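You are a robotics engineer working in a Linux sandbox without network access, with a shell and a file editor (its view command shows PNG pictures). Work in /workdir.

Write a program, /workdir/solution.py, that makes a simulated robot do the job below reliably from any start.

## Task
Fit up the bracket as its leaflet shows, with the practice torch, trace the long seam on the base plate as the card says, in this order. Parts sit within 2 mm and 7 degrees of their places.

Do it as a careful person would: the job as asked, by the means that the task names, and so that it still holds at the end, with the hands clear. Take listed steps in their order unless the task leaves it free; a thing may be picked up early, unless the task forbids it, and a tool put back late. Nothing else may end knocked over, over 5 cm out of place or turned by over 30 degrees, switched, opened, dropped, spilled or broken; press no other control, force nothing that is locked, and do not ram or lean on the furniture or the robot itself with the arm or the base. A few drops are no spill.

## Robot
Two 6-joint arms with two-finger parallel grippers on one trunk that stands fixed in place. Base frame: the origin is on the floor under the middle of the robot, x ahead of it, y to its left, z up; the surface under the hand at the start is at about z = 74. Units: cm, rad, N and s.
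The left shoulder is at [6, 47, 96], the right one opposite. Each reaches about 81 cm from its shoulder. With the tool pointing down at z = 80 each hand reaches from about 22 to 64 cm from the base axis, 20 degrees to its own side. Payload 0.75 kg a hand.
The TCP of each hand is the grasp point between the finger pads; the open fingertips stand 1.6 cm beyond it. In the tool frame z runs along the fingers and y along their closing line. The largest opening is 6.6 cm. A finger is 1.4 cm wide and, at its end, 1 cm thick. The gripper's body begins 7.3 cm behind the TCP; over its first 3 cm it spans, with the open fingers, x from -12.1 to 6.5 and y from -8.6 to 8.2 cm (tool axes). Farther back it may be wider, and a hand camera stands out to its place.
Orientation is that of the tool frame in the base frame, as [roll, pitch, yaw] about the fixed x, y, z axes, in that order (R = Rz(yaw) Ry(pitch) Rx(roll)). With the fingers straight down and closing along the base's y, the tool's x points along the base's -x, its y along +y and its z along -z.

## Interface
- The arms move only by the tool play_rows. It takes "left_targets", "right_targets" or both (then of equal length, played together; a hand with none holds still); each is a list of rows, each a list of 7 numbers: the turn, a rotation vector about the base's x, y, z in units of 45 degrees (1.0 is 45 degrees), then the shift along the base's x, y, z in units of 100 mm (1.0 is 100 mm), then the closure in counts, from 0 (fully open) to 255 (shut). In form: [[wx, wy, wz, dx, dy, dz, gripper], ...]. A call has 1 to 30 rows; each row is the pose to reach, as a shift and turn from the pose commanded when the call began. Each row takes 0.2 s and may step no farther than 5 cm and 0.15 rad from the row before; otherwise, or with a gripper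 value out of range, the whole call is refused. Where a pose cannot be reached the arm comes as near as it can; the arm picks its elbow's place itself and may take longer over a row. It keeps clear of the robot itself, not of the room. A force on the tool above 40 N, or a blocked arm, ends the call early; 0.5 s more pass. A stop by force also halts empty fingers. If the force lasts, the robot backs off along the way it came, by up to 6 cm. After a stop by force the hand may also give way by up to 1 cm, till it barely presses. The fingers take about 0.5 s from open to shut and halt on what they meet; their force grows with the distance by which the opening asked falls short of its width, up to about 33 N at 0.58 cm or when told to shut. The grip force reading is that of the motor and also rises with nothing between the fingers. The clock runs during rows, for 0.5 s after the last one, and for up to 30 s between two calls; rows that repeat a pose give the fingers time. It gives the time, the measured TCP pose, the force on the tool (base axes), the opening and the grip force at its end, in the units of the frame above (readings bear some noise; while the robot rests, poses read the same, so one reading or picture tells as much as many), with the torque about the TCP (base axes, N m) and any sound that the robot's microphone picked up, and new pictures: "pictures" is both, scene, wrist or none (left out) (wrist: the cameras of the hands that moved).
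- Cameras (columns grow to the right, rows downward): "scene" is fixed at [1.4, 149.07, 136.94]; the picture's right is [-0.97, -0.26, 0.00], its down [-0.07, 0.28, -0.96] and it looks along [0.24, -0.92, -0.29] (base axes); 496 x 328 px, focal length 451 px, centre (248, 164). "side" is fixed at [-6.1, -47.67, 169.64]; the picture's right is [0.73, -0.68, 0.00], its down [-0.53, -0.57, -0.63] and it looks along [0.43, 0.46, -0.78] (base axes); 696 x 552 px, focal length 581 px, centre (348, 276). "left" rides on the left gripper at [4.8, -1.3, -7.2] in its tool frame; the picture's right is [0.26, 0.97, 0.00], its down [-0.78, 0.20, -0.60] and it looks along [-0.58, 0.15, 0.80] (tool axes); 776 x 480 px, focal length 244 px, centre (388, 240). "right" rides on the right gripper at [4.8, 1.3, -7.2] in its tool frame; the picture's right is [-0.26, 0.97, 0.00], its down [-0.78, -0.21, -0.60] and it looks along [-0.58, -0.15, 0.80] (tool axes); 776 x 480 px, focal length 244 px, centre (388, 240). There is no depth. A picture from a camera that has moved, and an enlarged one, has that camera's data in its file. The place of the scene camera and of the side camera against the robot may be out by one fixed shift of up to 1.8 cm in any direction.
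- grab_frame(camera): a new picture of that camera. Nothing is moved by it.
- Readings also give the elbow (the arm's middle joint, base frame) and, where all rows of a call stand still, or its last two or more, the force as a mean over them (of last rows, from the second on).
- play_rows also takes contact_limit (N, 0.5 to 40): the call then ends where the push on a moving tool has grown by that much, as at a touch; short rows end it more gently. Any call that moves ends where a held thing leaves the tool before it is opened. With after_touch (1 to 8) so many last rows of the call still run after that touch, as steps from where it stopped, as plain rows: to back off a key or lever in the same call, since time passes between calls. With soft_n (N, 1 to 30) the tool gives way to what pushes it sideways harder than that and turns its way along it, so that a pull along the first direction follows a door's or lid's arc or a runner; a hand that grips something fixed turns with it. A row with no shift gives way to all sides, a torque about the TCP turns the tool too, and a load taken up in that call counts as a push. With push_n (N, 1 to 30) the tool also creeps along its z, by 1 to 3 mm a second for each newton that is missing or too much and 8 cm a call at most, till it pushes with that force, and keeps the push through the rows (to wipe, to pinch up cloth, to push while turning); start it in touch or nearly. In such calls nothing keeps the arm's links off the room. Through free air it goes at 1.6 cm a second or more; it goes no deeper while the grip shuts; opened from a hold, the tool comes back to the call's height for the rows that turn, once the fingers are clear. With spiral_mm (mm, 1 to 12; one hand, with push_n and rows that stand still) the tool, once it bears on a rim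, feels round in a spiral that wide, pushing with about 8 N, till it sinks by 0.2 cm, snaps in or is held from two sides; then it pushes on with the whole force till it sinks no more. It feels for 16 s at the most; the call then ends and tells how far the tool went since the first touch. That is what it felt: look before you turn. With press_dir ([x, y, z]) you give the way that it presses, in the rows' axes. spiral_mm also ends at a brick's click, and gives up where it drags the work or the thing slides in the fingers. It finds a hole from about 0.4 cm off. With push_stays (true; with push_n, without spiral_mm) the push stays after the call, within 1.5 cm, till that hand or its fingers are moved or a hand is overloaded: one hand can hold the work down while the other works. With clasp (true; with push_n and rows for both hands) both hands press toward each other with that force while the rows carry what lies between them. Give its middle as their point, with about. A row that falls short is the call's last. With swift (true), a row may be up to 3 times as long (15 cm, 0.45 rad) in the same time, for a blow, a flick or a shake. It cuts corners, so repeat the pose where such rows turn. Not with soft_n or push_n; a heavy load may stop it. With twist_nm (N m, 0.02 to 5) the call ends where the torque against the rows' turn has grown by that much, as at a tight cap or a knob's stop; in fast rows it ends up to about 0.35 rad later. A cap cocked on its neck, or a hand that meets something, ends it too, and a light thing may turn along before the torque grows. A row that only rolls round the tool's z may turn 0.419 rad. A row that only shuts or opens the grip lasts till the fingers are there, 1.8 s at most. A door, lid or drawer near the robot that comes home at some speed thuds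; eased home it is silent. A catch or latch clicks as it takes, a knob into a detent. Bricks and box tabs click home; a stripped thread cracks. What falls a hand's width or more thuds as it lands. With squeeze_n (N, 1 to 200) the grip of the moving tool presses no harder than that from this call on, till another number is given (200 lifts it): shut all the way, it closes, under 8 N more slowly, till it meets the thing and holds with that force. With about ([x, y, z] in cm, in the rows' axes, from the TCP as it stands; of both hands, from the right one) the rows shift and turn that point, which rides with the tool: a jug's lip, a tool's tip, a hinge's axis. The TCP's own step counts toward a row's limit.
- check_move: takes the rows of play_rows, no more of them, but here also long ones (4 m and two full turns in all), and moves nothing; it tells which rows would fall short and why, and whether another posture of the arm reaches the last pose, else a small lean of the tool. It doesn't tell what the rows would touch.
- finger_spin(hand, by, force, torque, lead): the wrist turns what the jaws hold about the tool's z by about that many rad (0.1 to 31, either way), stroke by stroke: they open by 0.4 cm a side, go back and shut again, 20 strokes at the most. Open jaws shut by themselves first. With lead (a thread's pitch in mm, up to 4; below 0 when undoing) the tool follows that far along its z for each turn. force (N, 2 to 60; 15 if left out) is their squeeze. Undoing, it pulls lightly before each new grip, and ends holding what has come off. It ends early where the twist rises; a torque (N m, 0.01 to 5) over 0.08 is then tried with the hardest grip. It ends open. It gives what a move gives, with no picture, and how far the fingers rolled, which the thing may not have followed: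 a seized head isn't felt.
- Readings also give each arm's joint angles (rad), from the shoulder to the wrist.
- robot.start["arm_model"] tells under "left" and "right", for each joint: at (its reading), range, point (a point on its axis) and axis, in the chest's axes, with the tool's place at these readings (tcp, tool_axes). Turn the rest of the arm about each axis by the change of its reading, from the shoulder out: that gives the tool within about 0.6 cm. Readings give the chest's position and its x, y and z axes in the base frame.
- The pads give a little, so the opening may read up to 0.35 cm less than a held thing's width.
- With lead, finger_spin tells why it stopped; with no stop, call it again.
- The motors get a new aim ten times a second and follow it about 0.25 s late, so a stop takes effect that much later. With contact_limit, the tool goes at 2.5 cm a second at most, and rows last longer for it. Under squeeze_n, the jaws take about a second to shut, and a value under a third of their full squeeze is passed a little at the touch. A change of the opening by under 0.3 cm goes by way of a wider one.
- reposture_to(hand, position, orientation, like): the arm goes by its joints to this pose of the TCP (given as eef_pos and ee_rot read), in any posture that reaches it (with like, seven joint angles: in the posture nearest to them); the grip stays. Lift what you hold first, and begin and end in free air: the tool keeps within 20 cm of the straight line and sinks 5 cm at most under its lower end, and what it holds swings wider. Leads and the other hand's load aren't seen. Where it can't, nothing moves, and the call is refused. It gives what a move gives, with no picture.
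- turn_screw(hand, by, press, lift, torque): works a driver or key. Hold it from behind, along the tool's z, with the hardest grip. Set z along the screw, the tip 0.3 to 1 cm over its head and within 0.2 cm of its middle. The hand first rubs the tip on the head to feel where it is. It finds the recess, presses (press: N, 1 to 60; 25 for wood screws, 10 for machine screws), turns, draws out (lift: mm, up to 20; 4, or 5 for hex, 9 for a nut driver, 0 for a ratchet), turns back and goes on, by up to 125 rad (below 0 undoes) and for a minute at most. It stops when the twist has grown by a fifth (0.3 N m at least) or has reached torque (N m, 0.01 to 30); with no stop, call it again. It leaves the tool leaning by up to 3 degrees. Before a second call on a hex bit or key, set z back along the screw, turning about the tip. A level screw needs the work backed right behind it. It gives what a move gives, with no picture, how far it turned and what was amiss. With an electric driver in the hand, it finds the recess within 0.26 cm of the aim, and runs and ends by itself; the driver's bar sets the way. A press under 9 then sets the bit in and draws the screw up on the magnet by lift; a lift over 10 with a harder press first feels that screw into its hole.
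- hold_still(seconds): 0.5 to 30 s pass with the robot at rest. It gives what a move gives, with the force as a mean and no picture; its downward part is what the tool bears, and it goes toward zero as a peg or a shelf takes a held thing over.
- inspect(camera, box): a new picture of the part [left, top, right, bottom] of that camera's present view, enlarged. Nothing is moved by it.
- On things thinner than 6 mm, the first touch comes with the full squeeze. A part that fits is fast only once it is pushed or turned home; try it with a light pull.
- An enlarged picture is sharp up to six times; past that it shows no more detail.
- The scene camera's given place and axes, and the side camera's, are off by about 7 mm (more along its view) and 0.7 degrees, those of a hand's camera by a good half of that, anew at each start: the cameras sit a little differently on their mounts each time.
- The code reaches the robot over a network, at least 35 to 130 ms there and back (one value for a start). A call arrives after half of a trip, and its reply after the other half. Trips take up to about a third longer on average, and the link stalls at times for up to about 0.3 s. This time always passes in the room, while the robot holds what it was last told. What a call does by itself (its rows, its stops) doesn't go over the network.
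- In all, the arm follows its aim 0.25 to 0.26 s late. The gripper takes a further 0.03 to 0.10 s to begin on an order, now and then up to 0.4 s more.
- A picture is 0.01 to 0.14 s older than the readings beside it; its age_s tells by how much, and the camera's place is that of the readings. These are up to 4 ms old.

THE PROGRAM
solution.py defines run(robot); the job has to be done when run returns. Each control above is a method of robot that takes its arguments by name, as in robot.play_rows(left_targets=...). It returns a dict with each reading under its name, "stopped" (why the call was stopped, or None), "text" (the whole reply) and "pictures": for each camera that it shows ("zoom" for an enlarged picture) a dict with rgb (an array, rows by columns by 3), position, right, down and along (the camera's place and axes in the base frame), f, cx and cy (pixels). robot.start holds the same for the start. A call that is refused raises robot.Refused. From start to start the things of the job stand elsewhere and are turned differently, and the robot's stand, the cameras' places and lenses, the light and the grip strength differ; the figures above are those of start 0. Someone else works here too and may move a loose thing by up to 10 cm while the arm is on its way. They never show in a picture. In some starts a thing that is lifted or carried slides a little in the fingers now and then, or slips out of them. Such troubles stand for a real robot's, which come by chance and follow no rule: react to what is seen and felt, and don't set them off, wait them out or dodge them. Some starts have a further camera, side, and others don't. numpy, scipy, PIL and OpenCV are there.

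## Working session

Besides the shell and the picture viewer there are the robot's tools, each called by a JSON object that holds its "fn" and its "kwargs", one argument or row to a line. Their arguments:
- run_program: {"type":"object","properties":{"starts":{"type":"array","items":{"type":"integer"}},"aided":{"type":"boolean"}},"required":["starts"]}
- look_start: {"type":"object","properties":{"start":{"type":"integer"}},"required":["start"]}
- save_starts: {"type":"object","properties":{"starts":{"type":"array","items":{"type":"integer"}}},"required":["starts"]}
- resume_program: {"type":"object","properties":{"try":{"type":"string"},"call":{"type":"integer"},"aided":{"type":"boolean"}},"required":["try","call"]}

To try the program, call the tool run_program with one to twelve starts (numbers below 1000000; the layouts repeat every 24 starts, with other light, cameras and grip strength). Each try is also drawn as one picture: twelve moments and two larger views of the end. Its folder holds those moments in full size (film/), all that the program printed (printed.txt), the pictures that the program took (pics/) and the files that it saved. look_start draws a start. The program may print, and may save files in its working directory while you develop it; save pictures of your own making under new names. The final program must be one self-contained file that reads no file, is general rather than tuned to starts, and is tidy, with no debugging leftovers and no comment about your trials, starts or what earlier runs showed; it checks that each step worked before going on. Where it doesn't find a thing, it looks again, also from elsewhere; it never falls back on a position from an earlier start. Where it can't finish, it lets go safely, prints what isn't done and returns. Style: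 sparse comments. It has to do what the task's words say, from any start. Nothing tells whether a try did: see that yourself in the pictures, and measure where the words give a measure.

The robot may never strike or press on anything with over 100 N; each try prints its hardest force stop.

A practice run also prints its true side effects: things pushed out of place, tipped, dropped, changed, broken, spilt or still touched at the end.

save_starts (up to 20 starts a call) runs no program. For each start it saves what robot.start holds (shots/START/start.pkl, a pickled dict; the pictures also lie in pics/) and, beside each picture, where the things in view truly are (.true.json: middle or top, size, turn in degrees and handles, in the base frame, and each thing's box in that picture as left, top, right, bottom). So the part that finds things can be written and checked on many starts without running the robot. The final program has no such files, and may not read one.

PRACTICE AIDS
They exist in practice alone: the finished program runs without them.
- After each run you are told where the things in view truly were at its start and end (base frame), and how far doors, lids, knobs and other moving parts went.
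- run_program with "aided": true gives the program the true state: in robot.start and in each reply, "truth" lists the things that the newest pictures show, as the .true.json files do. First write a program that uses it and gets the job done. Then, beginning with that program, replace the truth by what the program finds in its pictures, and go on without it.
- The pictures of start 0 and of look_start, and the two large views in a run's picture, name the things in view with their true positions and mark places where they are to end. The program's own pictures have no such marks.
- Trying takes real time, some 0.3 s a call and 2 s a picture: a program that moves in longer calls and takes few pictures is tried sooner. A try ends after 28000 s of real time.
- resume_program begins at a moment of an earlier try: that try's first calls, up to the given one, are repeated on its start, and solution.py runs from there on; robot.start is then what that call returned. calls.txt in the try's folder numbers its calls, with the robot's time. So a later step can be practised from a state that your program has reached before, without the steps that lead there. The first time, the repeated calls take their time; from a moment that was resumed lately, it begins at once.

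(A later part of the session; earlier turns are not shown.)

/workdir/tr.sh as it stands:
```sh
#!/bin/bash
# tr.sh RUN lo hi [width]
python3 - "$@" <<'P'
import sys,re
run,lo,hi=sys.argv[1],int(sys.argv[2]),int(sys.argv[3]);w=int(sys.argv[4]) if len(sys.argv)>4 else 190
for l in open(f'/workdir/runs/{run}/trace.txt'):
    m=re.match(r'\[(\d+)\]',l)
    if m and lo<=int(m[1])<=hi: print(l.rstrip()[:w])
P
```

{"fn": "run_program", "kwargs": {
  "starts": [150,152,147,155,156,157,158,159],
  "aided": true
}}

```text
start 150: the program ran to its end; ended at 892 s after 426 calls; force stops 0; side effects: none; picture: runs/046_start150/film.png
truly, at the start (base frame, cm): base plate middle [37.0, 12.3, 76.7], turned -99.0 degrees; web plate middle [58.3, 9.0, 77.9], turned -99.0 degrees; small gusset middle [48.4, 13.8, 77.5], turned -9.0 degrees; end plate middle [47.9, 7.4, 78.2], turned -9.0 degrees; red lock pin middle [51.8, -0.1, 77.4], turned 81.0 degrees; red lock pin middle [38.8, -10.8, 76.2], turned -171.0 degrees; practice torch middle [34.1, -26.2, 75.5], turned 138.0 degrees; cream parts board middle [46.4, 10.9, 75.7], turned -99.0 degrees; torch run card middle [65.0, -49.7, 87.3], turned -106.0 degrees
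truly, at the end (base frame, cm): base plate middle [51.7, -18.9, 77.1], turned -90.0 degrees; web plate middle [53.2, -18.5, 80.1], turned -90.0 degrees; small gusset middle [51.1, -13.1, 79.7], turned 0.0 degrees; end plate middle [51.7, -26.1, 80.4], turned -1.0 degrees; red lock pin middle [51.6, -9.3, 77.6], turned 103.0 degrees; red lock pin middle [51.6, -28.7, 77.6], turned 148.0 degrees; practice torch middle [34.3, -26.4, 75.5], turned 138.0 degrees; torch run card middle [65.0, -49.7, 87.3], turned -106.0 degrees
truly, parts that move: teal mailer left inner wall turns from 90 (shut) to 0 (open) degrees: -0 at the start, -0 to -0 on the way, -0 at the end; teal mailer left wall top turns from 90 (shut) to 0 (open) degrees: -0 at the start, -0 to -0 on the way, -0 at the end

start 152: the program ran to its end; ended at 1003 s after 493 calls; force stops 0; side effects: none; picture: runs/046_start152/film.png
truly, at the start (base frame, cm): base plate middle [34.5, 12.6, 76.7], turned -93.0 degrees; web plate middle [56.0, 11.5, 77.9], turned -93.0 degrees; small gusset middle [45.7, 15.2, 77.5], turned -3.0 degrees; end plate middle [45.8, 8.8, 78.2], turned -3.0 degrees; red lock pin middle [42.2, -3.3, 76.2], turned 116.0 degrees; red lock pin middle [29.5, -18.8, 76.2], turned 47.0 degrees; practice torch middle [56.0, -25.3, 76.1], turned -130.0 degrees; cream parts board middle [44.0, 12.1, 75.7], turned -93.0 degrees
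truly, at the end (base frame, cm): base plate middle [51.7, -19.0, 77.1], turned -90.0 degrees; web plate middle [53.3, -18.7, 80.1], turned -90.0 degrees; small gusset middle [51.1, -13.2, 79.7], turned 0.0 degrees; end plate middle [51.6, -26.2, 80.4], turned 0.0 degrees; red lock pin middle [51.6, -9.3, 77.6], turned 107.0 degrees; red lock pin middle [51.6, -28.7, 77.6], turned 33.0 degrees; practice torch middle [33.5, -9.6, 75.5], turned 30.0 degrees
truly, parts that move: teal mailer left inner wall turns from 90 (shut) to 0 (open) degrees: -0 at the start, -0 to -0 on the way, -0 at the end

start 147: the program ran to its end; ended at 882 s after 423 calls; force stops 0; side effects: none; picture: runs/046_start147/film.png
truly, at the start (base frame, cm): base plate middle [35.7, 23.4, 76.7], turned -81.0 degrees; web plate middle [56.9, 26.7, 77.9], turned -81.0 degrees; small gusset middle [46.1, 28.2, 77.5], turned 9.0 degrees; end plate middle [47.5, 22.0, 78.2], turned 9.0 degrees; red lock pin middle [56.0, 15.4, 77.4], turned -164.0 degrees; red lock pin middle [27.4, -0.6, 76.2], turned -39.0 degrees; practice torch middle [42.5, -39.1, 75.5], turned -165.0 degrees; torch run card middle [69.3, -27.1, 87.3], turned -73.0 degrees
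truly, at the end (base frame, cm): base plate middle [46.6, -4.0, 77.1], turned -90.0 degrees; web plate middle [48.2, -3.6, 80.1], turned -90.0 degrees; small gusset middle [46.1, 1.8, 79.7], turned 0.0 degrees; end plate middle [46.6, -11.1, 80.4], turned 0.0 degrees; red lock pin middle [46.6, 5.7, 77.6], turned -178.0 degrees; red lock pin middle [46.6, -13.7, 77.6], turned 29.0 degrees; practice torch middle [34.8, -5.8, 75.5], turned 0.0 degrees; teal mailer left inner wall middle [33.6, -53.4, 74.1], turned to -0.0 degrees (shut 90.0, open 0.0); teal mailer left wall top middle [33.6, -56.5, 74.1], turned to -0.0 degrees (shut 90.0, open 0.0); cream parts board middle [45.1, 24.8, 75.7], turned -81.0 degrees; teal mailer left outer wall middle [33.6, -59.7, 74.1], turned to -0.0 degrees (shut 90.0, open 0.0); teal mailer left back ear middle [41.5, -60.8, 74.1], turned to 0.0 degrees (shut 90.0, open 0.0); teal mailer left front ear middle [25.7, -60.8, 74.1], turned to -0.0 degrees (shut 90.0, open 0.0); teal mailer left lid wing middle [49.6, -61.7, 74.1], turned to 0.0 degrees (shut 90.0, open 0.0)
truly, parts that move: teal mailer left inner wall turns from 90 (shut) to 0 (open) degrees: -0 at the start, -0 to -0 on the way, -0 at the end; teal mailer left wall top turns from 90 (shut) to 0 (open) degrees: -0 at the start, -0 to -0 on the way, -0 at the end; teal mailer left back ear turns from 90 (shut) to 0 (open) degrees: 0 at the start, 0 to 0 on the way, 0 at the end; teal mailer left outer wall turns from 90 (shut) to 0 (open) degrees: -0 at the start, -0 to -0 on the way, -0 at the end; teal mailer left lid wing turns from 90 (shut) to 0 (open) degrees: 0 at the start, 0 to 0 on the way, 0 at the end; teal mailer left front ear turns from 90 (shut) to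 0 (open) degrees: -0 at the start, -0 to -0 on the way, -0 at the end; teal mailer back wall turns from 90 (shut) to 0 (open) degrees: -0 at the start, -0 to -0 on the way, -0 at the end

start 155: the program ran to its end; ended at 959 s after 482 calls; force stops 0; side effects: none; picture: runs/046_start155/film.png
truly, at the start (base frame, cm): base plate middle [38.0, 10.6, 76.7], turned -95.0 degrees; web plate middle [59.4, 8.6, 77.9], turned -95.0 degrees; small gusset middle [49.3, 12.8, 77.5], turned -5.0 degrees; end plate middle [49.2, 6.4, 78.2], turned -5.0 degrees; red lock pin middle [47.9, -1.3, 77.6], turned -26.0 degrees; red lock pin middle [53.2, 18.3, 77.4], turned -170.0 degrees; practice torch middle [48.0, -35.1, 75.5], turned -112.0 degrees; cream parts board middle [47.5, 9.7, 75.7], turned -95.0 degrees; torch run card middle [77.7, -43.4, 87.3], turned -89.0 degrees; teal mailer left inner wall middle [38.6, -68.4, 74.1], turned to -0.0 degrees (shut 90.0, open 0.0); teal mailer left wall top middle [38.6, -71.5, 74.1], turned to -0.0 degrees (shut 90.0, open 0.0); leaflet middle [76.2, 2.9, 87.3], turned -85.0 degrees; teal mailer left outer wall middle [38.6, -74.7, 74.1], turned to -0.0 degrees (shut 90.0, open 0.0); teal mailer left back ear middle [46.5, -75.8, 74.1], turned to 0.0 degrees (shut 90.0, open 0.0)
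truly, at the end (base frame, cm): base plate middle [51.6, -18.9, 77.1], turned -90.0 degrees; web plate middle [53.2, -18.5, 80.1], turned -90.0 degrees; small gusset middle [51.0, -13.1, 79.7], turned 0.0 degrees; end plate middle [51.6, -26.0, 80.4], turned 0.0 degrees; red lock pin middle [51.6, -28.7, 77.6], turned -151.0 degrees; red lock pin middle [51.6, -9.3, 77.6], turned 142.0 degrees; practice torch middle [48.0, -35.1, 75.5], turned -112.0 degrees
truly, parts that move: teal mailer left inner wall turns from 90 (shut) to 0 (open) degrees: -0 at the start, -0 to -0 on the way, -0 at the end; teal mailer left wall top turns from 90 (shut) to 0 (open) degrees: -0 at the start, -0 to -0 on the way, -0 at the end; teal mailer left outer wall turns from 90 (shut) to 0 (open) degrees: -0 at the start, -0 to -0 on the way, -0 at the end; teal mailer left back ear turns from 90 (shut) to 0 (open) degrees: 0 at the start, 0 to 0 on the way, 0 at the end; teal mailer left lid wing turns from 90 (shut) to 0 (open) degrees: 0 at the start, 0 to 0 on the way, 0 at the end; teal mailer left front ear turns from 90 (shut) to 0 (open) degrees: -0 at the start, -0 to -0 on the way, -0 at the end

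start 156: the program ran to its end; ended at 997 s after 509 calls; force stops 0; side effects: none; picture: runs/046_start156/film.png
truly, at the start (base frame, cm): base plate middle [31.2, 8.8, 76.7], turned -90.0 degrees; web plate middle [52.7, 8.8, 77.9], turned -90.0 degrees; small gusset middle [42.2, 12.0, 77.5], turned 0.0 degrees; end plate middle [42.7, 5.6, 78.2], turned 0.0 degrees; red lock pin middle [47.8, 2.9, 77.4], turned 5.0 degrees; red lock pin middle [34.1, -26.1, 76.2], turned 60.0 degrees; practice torch middle [58.6, -23.8, 76.1], turned -152.0 degrees; cream parts board middle [40.7, 8.8, 75.7], turned -90.0 degrees
truly, at the end (base frame, cm): base plate middle [51.7, -18.9, 77.1], turned -90.0 degrees; web plate middle [53.3, -18.6, 80.1], turned -90.0 degrees; small gusset middle [51.1, -13.1, 79.7], turned 0.0 degrees; end plate middle [51.7, -26.0, 80.4], turned 0.0 degrees; red lock pin middle [51.6, -9.3, 77.6], turned 9.0 degrees; red lock pin middle [51.6, -28.7, 77.6], turned 7.0 degrees; practice torch middle [38.8, -19.0, 75.5], turned 0.0 degrees
truly, parts that move: teal mailer left inner wall turns from 90 (shut) to 0 (open) degrees: -0 at the start, -0 to -0 on the way, -0 at the end; teal mailer left wall top turns from 90 (shut) to 0 (open) degrees: -0 at the start, -0 to -0 on the way, -0 at the end

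start 157: the program ran to its end; ended at 976 s after 466 calls; force stops 0; side effects: none; picture: runs/046_start157/film.png
truly, at the start (base frame, cm): base plate middle [36.4, -13.4, 74.3], turned -79.0 degrees; web plate middle [53.0, 11.9, 77.9], turned -93.0 degrees; small gusset middle [42.8, 15.7, 77.5], turned -3.0 degrees; end plate middle [42.9, 9.3, 78.2], turned -3.0 degrees; red lock pin middle [28.4, 2.2, 77.4], turned 180.0 degrees; red lock pin middle [60.8, 16.6, 76.2], turned 123.0 degrees; practice torch middle [43.3, -27.9, 75.8], turned 178.0 degrees; torch run card middle [77.4, -38.6, 87.3], turned -108.0 degrees; teal mailer left inner wall middle [38.6, -68.4, 74.1], turned to -0.0 degrees (shut 90.0, open 0.0)
truly, at the end (base frame, cm): base plate middle [51.7, -18.9, 77.1], turned -90.0 degrees; web plate middle [53.3, -18.5, 80.1], turned -90.0 degrees; small gusset middle [51.1, -13.1, 79.7], turned 0.0 degrees; end plate middle [51.7, -26.0, 80.4], turned -1.0 degrees; red lock pin middle [51.6, -28.7, 77.6], turned 119.0 degrees; red lock pin middle [51.6, -9.3, 77.7], turned 142.0 degrees; practice torch middle [43.5, -27.7, 75.8], turned 178.0 degrees
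truly, parts that move: teal mailer left inner wall turns from 90 (shut) to 0 (open) degrees: -0 at the start, -0 to -0 on the way, -0 at the end

start 158: the program ran to its end; ended at 938 s after 496 calls; force stops 0; side effects: none; picture: runs/046_start158/film.png
truly, at the start (base frame, cm): base plate middle [39.9, 3.9, 74.8], turned 23.0 degrees; web plate middle [58.5, 27.9, 77.9], turned -85.0 degrees; small gusset middle [47.8, 30.1, 77.5], turned 5.0 degrees; end plate middle [48.9, 23.8, 78.2], turned 5.0 degrees; red lock pin middle [57.9, 17.1, 76.1], turned -175.0 degrees; red lock pin middle [36.9, 15.1, 77.4], turned 136.0 degrees; practice torch middle [51.1, -36.4, 75.5], turned -76.0 degrees; cream parts board middle [46.6, 26.8, 75.7], turned -85.0 degrees; teal mailer left inner wall middle [43.6, -53.4, 74.1], turned to -0.0 degrees (shut 90.0, open 0.0)
truly, at the end (base frame, cm): base plate middle [56.6, -3.9, 77.1], turned -90.0 degrees; web plate middle [58.3, -3.5, 80.1], turned -90.0 degrees; small gusset middle [56.1, 1.8, 79.7], turned 0.0 degrees; end plate middle [56.7, -11.1, 80.4], turned 0.0 degrees; red lock pin middle [56.6, 5.7, 77.7], turned 3.0 degrees; red lock pin middle [56.6, -13.7, 77.7], turned 125.0 degrees; practice torch middle [51.1, -36.2, 75.5], turned -77.0 degrees; cream parts board middle [46.5, 26.8, 75.7], turned -85.0 degrees; teal mailer left inner wall middle [43.6, -53.4, 74.1], turned to -0.0 degrees (shut 90.0, open 0.0); teal mailer left wall top middle [43.6, -56.5, 74.1], turned to -0.0 degrees (shut 90.0, open 0.0); teal mailer left front ear middle [35.7, -60.8, 74.1], turned to -0.0 degrees (shut 90.0, open 0.0); teal mailer left outer wall middle [43.6, -59.7, 74.1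], turned to -0.0 degrees (shut 90.0, open 0.0)
truly, parts that move: teal mailer left inner wall turns from 90 (shut) to 0 (open) degrees: -0 at the start, -0 to -0 on the way, -0 at the end; teal mailer left wall top turns from 90 (shut) to 0 (open) degrees: -0 at the start, -0 to -0 on the way, -0 at the end; teal mailer left back ear turns from 90 (shut) to 0 (open) degrees: 0 at the start, 0 to 0 on the way, 0 at the end; teal mailer left outer wall turns from 90 (shut) to 0 (open) degrees: -0 at the start, -0 to -0 on the way, -0 at the end; teal mailer left lid wing turns from 90 (shut) to 0 (open) degrees: 0 at the start, 0 to 0 on the way, 0 at the end; teal mailer back wall turns from 90 (shut) to 0 (open) degrees: -0 at the start, -0 to -0 on the way, -0 at the end; teal mailer lid turns from 90 (shut) to 0 (open) degrees: -0 at the start, -0 to -0 on the way, -0 at the end; teal mailer left front ear turns from 90 (shut) to 0 (open) degrees: -0 at the start, -0 to -0 on the way, -0 at the end

start 159: the program ran to its end; ended at 1277 s after 579 calls; force stops 0; side effects: none; picture: runs/046_start159/film.png
truly, at the start (base frame, cm): base plate middle [34.0, -2.7, 74.3], turned 54.0 degrees; web plate middle [55.6, 20.5, 77.9], turned -90.0 degrees; small gusset middle [45.1, 23.7, 77.5], turned 0.0 degrees; end plate middle [45.6, 17.3, 78.2], turned 0.0 degrees; red lock pin middle [63.6, 20.1, 76.2], turned -114.0 degrees; red lock pin middle [56.5, 6.4, 75.2], turned 114.0 degrees; practice torch middle [45.3, -36.7, 75.5], turned 169.0 degrees; cream parts board middle [43.6, 20.5, 75.7], turned -90.0 degrees; torch run card middle [67.6, -30.2, 87.3], turned -113.0 degrees
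truly, at the end (base frame, cm): base plate middle [51.6, -9.0, 77.1], turned -90.0 degrees; web plate middle [53.2, -8.5, 80.1], turned -90.0 degrees; small gusset middle [51.1, -3.2, 79.7], turned 0.0 degrees; end plate middle [51.7, -16.0, 80.4], turned 0.0 degrees; red lock pin middle [51.6, -18.7, 77.7], turned 150.0 degrees; red lock pin middle [51.6, 0.7, 77.6], turned 177.0 degrees; practice torch middle [35.2, -7.6, 75.5], turned 30.0 degrees; teal mailer left inner wall middle [38.6, -58.4, 74.1], turned to -0.0 degrees (shut 90.0, open 0.0); cream parts board middle [43.6, 20.5, 75.7], turned -90.0 degrees; teal mailer left wall top middle [38.6, -61.5, 74.1], turned to -0.0 degrees (shut 90.0, open 0.0); teal mailer left outer wall middle [38.6, -64.7, 74.1], turned to -0.0 degrees (shut 90.0, open 0.0); torch run card middle [67.6, -30.2, 87.3], turned -113.0 degrees; teal mailer left front ear middle [30.7, -65.7, 74.1], turned to -0.0 degrees (shut 90.0, open 0.0)
truly, parts that move: teal mailer left inner wall turns from 90 (shut) to 0 (open) degrees: -0 at the start, -0 to -0 on the way, -0 at the end; teal mailer left wall top turns from 90 (shut) to 0 (open) degrees: -0 at the start, -0 to -0 on the way, -0 at the end; teal mailer left back ear turns from 90 (shut) to 0 (open) degrees: 0 at the start, 0 to 0 on the way, 0 at the end; teal mailer left outer wall turns from 90 (shut) to 0 (open) degrees: -0 at the start, -0 to -0 on the way, -0 at the end; teal mailer left lid wing turns from 90 (shut) to 0 (open) degrees: 0 at the start, 0 to 0 on the way, 0 at the end; teal mailer left front ear turns from 90 (shut) to 0 (open) degrees: -0 at the start, -0 to -0 on the way, -0 at the end; teal mailer back wall turns from 90 (shut) to 0 (open) degrees: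 -0 at the start, -0 to -0 on the way, -0 at the end
```

```bash
cd /workdir && cp -r src /tmp/src_046 && python3 sm.py 046 2>&1 | cut -c1-260 | head -120; for d in runs/046_*; do echo $d; cat $d/printed.txt | head -5; done
```

```text
start147 misspin0,pin1 misspin1 |52 base |92 pin 0 snap |139 pin 1 snap |178 web |217 gusset |256 end passR |316 seam tip0.3 passL bead1.0/1.0 cpu211
start150 misstorch |44 base passR |101 pin 0 snap |139 pin 1 snap |184 web passR |247 gusset passR |306 end |347 seam tip0.35 bead1.0/1.0 cpu186
start152 |49 base passR |135 pin 0 snap |181 pin 1 snap |225 web passR slid |289 gusset slid passR |351 end slid |397 seam tip0.32 bead1.0/1.0 cpu243
start155 misstorch |59 base passR |116 pin 0 snap |168 pin 0 snap |217 web passR |279 gusset passR |344 end |386 seam slid tip0.36 slid bead1.0/1.0 cpu261
start156 misstorch,pin0,pin1 misspin1 |85 base |155 pin 0 snap |198 pin 1 snap |244 web passR |306 gusset passR |370 end |413 seam tip0.37 bead1.0/1.0 cpu265
start157 misspin1 |51 base |88 pin 0 snap |131 pin 1 snap |177 web passR |235 gusset passR thud STOP !251 Lostgusset missgusset |285 gusset passR |344 end |385 seam tip0.32 bead1.0/1.0 cpu268
start158 |52 base passR |117 pin 0 snap |166 pin 0 snap |215 web !220 Lostweb |238 web passR |299 gusset |335 end passR |395 seam tip0.33 bead1.0/1.0 cpu214
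start159 misstorch |65 base passR passL passR slid |168 pin 0 layR slid snap |242 pin 0 passR passL snap |337 web |381 gusset |423 end passR |489 seam tip0.32 bead1.0/1.0 cpu583
runs/046_start147
runs/046_start150
runs/046_start152
runs/046_start155
runs/046_start156
runs/046_start157
runs/046_start158
runs/046_start159
```

```bash
cd /workdir && cat src/p_job.py; cat bead.py
```

```text
# ---------------------------------------------------------------- the job

SEAM = np.array([[-5.55, 1.35, 0.3], [6.89, 1.35, 0.3]])
BEAD = grid(np.arange(-4, 5.4, 0.15), [1.2], [0.45])
ORDER = ('base', 'pin 0', 'pin 1', 'web', 'gusset', 'end')
OVER_JIG = Shape().solid(grid((-13, 13), (-5.2, 5.2), (1.2, 12)), None)


def seat_runs(name, seat):
    seated = seat.pose @ like_poses(kind_of(name))
    return np.stack([seated, shifted(seated, seat.away + EZ * (seat.depth + 1.5))], 1)


def seam_runs():
    """Poses of the torch on the base plate from the gusset to the end plate, for each slope and each roll about the nozzle."""
    tips = np.linspace(*SEAM + [[0.65, -0.21, 0.14], [-0.65, -0.21, 0.14]], 3)
    runs = []
    for slope, roll in itertools.product(rad([40, 45, 50]), rad(np.arange(0, 360, 15))):
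        middle = rot(-EX * (slope - np.pi / 4)) @ rot(NOZZLE * roll)
        side = np.cross(middle @ NOZZLE, EX)
        runs.append([pose(tip, rot(side * lean) @ middle) @ pose(-TIP) for tip, lean in zip(tips, rad([-21, 0, 21]))])
    return np.array(runs)


class Job(Survey):
    def __init__(self, robot):
        super().__init__(robot)
        self.traced, self.mishaps = False, (Trouble, robot.Refused)

    def clear_seam_runs(self):
        runs = self.where('base') @ seam_runs()
        body = SKINS['torch'][norm(SKINS['torch'] - TIP, axis=1) > 7]
        return runs[distances(apply(runs, body), self.scenery(['torch']), 2).min((1, 2)) > 1.2]

    def bead(self, cameras):
        """Which points of the seam the cameras see, and which of them show the yellow bead."""
        seen, yellow = np.zeros((2, len(BEAD)), bool)
        lines = BEAD + np.array([0, -0.1, 0.1])[:, None, None] * (EY + EZ)
        for picture in self.close_ups(cameras, apply(self.where('base'), BEAD), 3):
            if self.take_in(picture).get('base', 0) >= 0.6:
                points = apply(self.where('base', picture.camera + ' camera'), lines)
                clear = picture.shows(points[0]) & ~np.any([hidden(points[0], shape, T, margin + 0.1)
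                                                            for _, (shape, T, margin) in self.screens(picture.camera)], 0)
                paint = tint_of(picture.blurred(1), YELLOW)
                paint = cv2.remap(paint, picture.pixels(points).astype('f4'), None, cv2.INTER_LINEAR)
                seen, yellow = seen | clear, yellow | clear & (paint.max(0) > 0.4)
        return seen, yellow

    def check_bead(self):
        """See that the bead is whole, from more places where some of it does not show."""
        seen, yellow = self.bead([*HANDS, 'side'])
        for hand in HANDS:
            if not yellow.all():
                self.watch(hand, apply(self.where('base'), BEAD[~yellow] + 0.14 * EY), stay=False)
                seen, yellow = np.array([seen, yellow]) | self.bead([hand])
        note('bead', seen.mean(), yellow.mean())
        self.traced = (yellow == seen).all()
        if not self.traced:
            raise Trouble('the bead has gaps')

    def trace(self):
        hand, run = self.bring('torch', self.clear_seam_runs, False)
        first, last = (self.where(None, 'base') @ T @ pose(TIP) for T in run[::2])
        tips = np.concatenate([[first], between(first, last, 72)])
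        cameras = [hand, other(hand), 'side']

        def tool(tip, standoff=0.0):
            return self.where('base') @ tip @ pose(-TIP - standoff * NOZZLE) @ self.where(hand, 'torch')

        def creep(goal, step):
            self.slide(hand, goal, step, apply(self.where('torch', hand), TIP))

        def look():
            self.find_in_hand('torch', cameras, apply(self.where('torch'), [TIP, TIP - 5 * NOZZLE]))
            note('tip', apply(self.where('torch', 'base'), TIP))
            return apply(self.where('torch', 'base'), TIP)

        self.reach(hand, tool(first, 5))
        self.watch(other(hand), apply(self.where('base'), tips[::8, :3, 3]), ['torch'], self.sweep(hand, tool(tips[::18])))
        self.look(hand)
        self.look(other(hand))
        for _ in range(3):
            for standoff in (2.0, 0.8):
                look()
                creep(tool(first, standoff), 0.25)
            look()
            point = apply(self.where('torch', hand), TIP)
            self.settle(hand, tool(first, 0.4), point, 0.1, 1)
            creep(tool(first), 0.1)
            self.settle(hand, tool(first), point, 0.1, 1)
            misses = [look()[1:] - SEAM[0, 1:]]
            for part in np.split(tips[1:], [20, 42, 64]):
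                for piece in np.array_split(part, len(part) // 8):
                    self.play(hand, self.joints(hand, tool(piece)), rest=len(part) < 10, learn=True)
                misses.append(look()[1:] - SEAM[0, 1:])
            creep(tool(last, 4), 0.2)
            note('misses', norm(misses, axis=1))
            if norm(misses, axis=1).max() < 0.47:
                break
            self.play(hand, self.joints(hand, tool(tips[::-3], 4)))
        self.check_plates(hand)

    def seated(self, name):
        if name in PLATES:
            return self.height_in(name, SEATS[name]) < 0.19 and self.where(name, 'base')[2, 2] > np.cos(0.06)
        return any(self.height_in(name, seat) < 0.25 for seat in seats_of(name))

    def make_way(self, name):
        """Take off the jig the loose things that are in a part's way."""
        space = [(OVER_JIG, self.where('jig'))]
        for thing in PARTS:
            if thing != name and (thing == 'torch' or min(self.height_in(thing, seat) for seat in seats_of(thing)) > 2):
                if distances(apply(self.where(thing), SKINS[kind_of(thing)]), space, 1, 0).min() < 0:
                    self.put_down(thing)

    def fit_pin(self):
        """Press home a pin that stands in its hole, or else set the one that is easier to start with."""
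        pins, holes = [name for name in PARTS if kind_of(name) == 'pin'], list(PIN_SEATS)
        for name, seat in itertools.product(list(pins), PIN_SEATS):
            if self.height_in(name, seat) < 2:
                if not self.seated(name):
                    return self.press(name)
                pins.remove(name)
                holes = [hole for hole in holes if hole is not seat]
        costs = np.array([[self.plan(name, self.where('base') @ seat_runs(name, seat))[1] for seat in holes]
                          for name in pins]).clip(max=99)
        i, j = np.unravel_index((1.01 * costs + costs[::-1, ::-1]).argmin(), costs.shape)
        self.make_way(pins[i])
        self.seat(pins[i], holes[j])

    def undone(self):
        steps = [name for name in ORDER if name not in self.things or not self.seated(name)]
        return steps + ['seam'] * (not self.traced)

    def next_step(self):
        step = self.undone()[0]
        note('STEP', step)
        self.traced = False
        for name in filter(None, map(self.held, HANDS)):
            if kind_of(name) != {'seam': 'torch'}.get(step, kind_of(step)):
                self.put_down(name)
        if step == 'seam':
            home = None if self.belief.parent['torch'] in HANDS else self.where('torch')
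            self.trace()
            self.traced = True
            self.put_down('torch', home)
        elif kind_of(step) == 'pin':
            self.fit_pin()
        else:
            if step in PLATES and self.height_in(step, SEATS[step]) < 0.3:
                self.straighten(step, self.where('base') @ SEATS[step].pose)
            if not self.seated(step):
                self.make_way(step)
                self.seat(step, SEATS[step])

    def draw_back(self):
        """After a mishap: take both hands back from what they are near."""
        for hand, arm in self.arms.items():
            if self.room(hand, arm.q[None], self.skin(hand), self.obstacles(hand)) < 1:
                with contextlib.suppress(*self.mishaps):
                    self.slide(hand, shifted(self.where(hand), LIFT * EZ) if self.held(hand) else backed(self.where(hand)), 0.5)

    def empty_hands(self):
        for name in filter(None, map(self.held, HANDS)):
            self.put_down(name)

    def work(self):
        troubles = []
        for _ in range(30):
            try:
                self.survey()
                if not self.undone() and not any(map(self.held, HANDS)):
                    return self.check_bead()
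                if troubles[-2:] == troubles[-1:] * 2 != []:
                    self.empty_hands()
                for _ in range(10):
                    if self.undone():
                        self.next_step()
                self.empty_hands()
            except self.mishaps as trouble:
                note('TROUBLE', repr(trouble))
                troubles.append(str(trouble))
                if troubles[-5:] == troubles[-1:] * 5 and not isinstance(trouble, Lost):
                    raise
                self.draw_back()

    def set_down(self, hand):
        """Lower what a hand holds onto whatever is under it, and let go."""
        name, drop = self.held(hand), apply(self.where(hand), self.skin(hand))[:, 2].min() - TABLE
        self.slide(hand, shifted(self.where(hand), -drop * EZ), 0.5, contact_limit=12)
        self.forget(name)
        self.let_go(hand, self.arms[hand].width + 1.6)

    def leave(self):
        """Lay down what the hands still hold, and take them away."""
        with contextlib.suppress(*self.mishaps):
            self.empty_hands()
        for hand in HANDS:
            with contextlib.suppress(*self.mishaps):
                if self.held(hand):
                    self.set_down(hand)
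                self.park(hand)


def run(robot):
    job = Job(robot)
    try:
        for hand in HANDS:
            job.go_to_lookout(hand, *LOOKOUTS[0][hand])
            job.calibrate(hand)
        job.work()
    except job.mishaps as trouble:
        print('Stopped:', trouble)
    job.leave()
    if job.undone():
        print('Not done:', ', '.join(job.undone()))
import sys
from dv import *
for run in sys.argv[1:]:
    r=restore(run+'$',10**6); L=r.log; S=pickle.load(open(f'runs/{run}/states.pkl','rb'))
    xs=np.arange(-5.5,6.9,0.1);out=[]
    for i in range(len(L)-1,max(len(L)-110,0),-1):
        n,kw,rep=L[i]
        if n!='inspect' or i+1 not in S: continue
        s=S[i+1] if L[i+1][0] in('inspect','grab_frame') else S.get(i)
        if s is None: continue
        r.belief.__dict__.update(s['belief']);r.belief.P=r.belief.P.astype(float);r.things=s['things']
        for h in HANDS: r.arms[h].__dict__.update(s['arms'][h])
        if 'base' not in r.things: continue
        P=logged_picture(r,i);T=r.where('base',P.camera+' camera')
        pts=apply(T,np.c_[xs,0*xs+1.2,0*xs+0.45]);vis=P.shows(pts)
        for n,b in r.screens(P.camera): vis&=~hidden(pts,*b)
        if vis.mean()<0.9 or P.f/pts[:,2].mean()<15: continue
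        y=cv2.remap(tint_of(P.blurred(1),YELLOW),P.pixels(pts)[None].astype('f4'),None,cv2.INTER_LINEAR)[0]
        on=xs[y>0.5]
        if len(on): out.append(f"{i}:{on[0]:.1f}..{on[-1]:.1f} gaps {int(round((on[-1]-on[0])*10))+1-len(on)}")
        if len(out)==2: break
    print(run,out)
```

```bash
cd /workdir && python3 bead.py $(ls runs | grep ^046) 2>&1 | cut -c1-200; bash tr.sh 046_start157 232 256 | cut -c1-220 | head -70
```

```text
046_start147 ['421:-4.2..5.5 gaps 0', '420:-4.2..5.5 gaps 0']
046_start150 ['424:-4.2..5.5 gaps 0']
046_start152 ['490:-4.2..5.5 gaps 0']
046_start155 ['479:-4.2..5.5 gaps 0']
046_start156 ['506:-4.2..5.5 gaps 0']
046_start157 ['464:-4.2..5.5 gaps 0']
046_start158 ['493:-4.2..5.5 gaps 0']
046_start159 ['576:-4.2..5.5 gaps 0']
[233] see left x1.6 jig:0.83/0.02 card:0.92/0.03 leaflet:0.98/0.02 web:0.79/0.02 base:0.87/0.02 pin 0:0.82/0.02 pin 1:0.85/0.01
[233] see right x1.0 jig:0.81/0.03 card:0.84/0.04 leaflet:0.94/0.03 board:0.82/0.02 web:0.71/0.04 end:0.88/0.02 torch:0.73/0.03 base:0.86/0.03 pin 1:0.91/0.03
[235] see left x2.0 jig:0.78/0.00 card:0.92/0.03 leaflet:0.99/0.02 web:0.77/0.00 base:0.89/0.00 pin 0:0.84/0.00 pin 1:0.93/0.00
[235] see right x1.3 jig:0.83/0.01 leaflet:0.95/0.01 board:0.84/0.01 web:0.74/0.01 end:0.91/0.01 torch:0.74/0.00 base:0.88/0.01 pin 1:0.90/0.01
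[235] hunt web [0.76 0.71] [0. 0. 1.]
[235] seated [-0.    0.    0.   -0.05  0.01  0.01]
[235] STEP gusset
[235] plan gusset 4.8 pick left w0.5 c1.1 z[-0.  0. -1.] p[1.05 0.   4.45] (4.0s)
[236] grip left 2.1 -> 2.06 F[ 0.4  0.8 -0.5]
[239] travel left [42.75 15.5  83.52] tilt 0 q[-0.7   0.6   1.44  0.01  1.06  2.45]
[240] see left x2.1 board:0.86/0.11 end:0.83/0.09 gusset:0.75/0.08
[241] slide left miss [-0.05 -0.08 -0.01] F[-2.2  1.6 -0.3]
[242] see left x1.9 board:0.86/0.04 end:0.84/0.03 gusset:0.76/0.03
[242] settle left left 0.089
[243] slide left miss [-0.03 -0.1   0.24] F[-1.2  2.  -0.8]
[247] settle left left 0.071
[248] grip left 0.0 -> 0.39 F[-1.8  1.5 -0.2]
[249] slide left miss [ 0.1  -0.06  0.02] F[ 2.8 -2.4 -1. ]
[250] see left x1.6 board:0.86/0.04 end:0.82/0.03 gusset:0.90/0.07
[250] plan gusset 3.8 pass right w0.5 c1.4 z[ 0.87  0.   -0.5 ] p[-1.54  0.    2.1 ] (2.3s)
[251] SOUND heard: thud
[251] STOP stopped in row 19 (left hand): the held thing left the tool; the commanded pose is now the measured one
[251] TROUBLE Lost('the gusset is not where it was')
[252] slide right miss [-0.04  0.   -0.02] F[-1.3 -1.8 -1.6]
[253] grip left 6.6 -> 6.61 F[-0.7  0.3 -0.3]
[256] travel left [ 23.82   8.44 114.64] tilt 24 q[-1.28  0.03  1.3   0.3   1.48 -0.53]
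```

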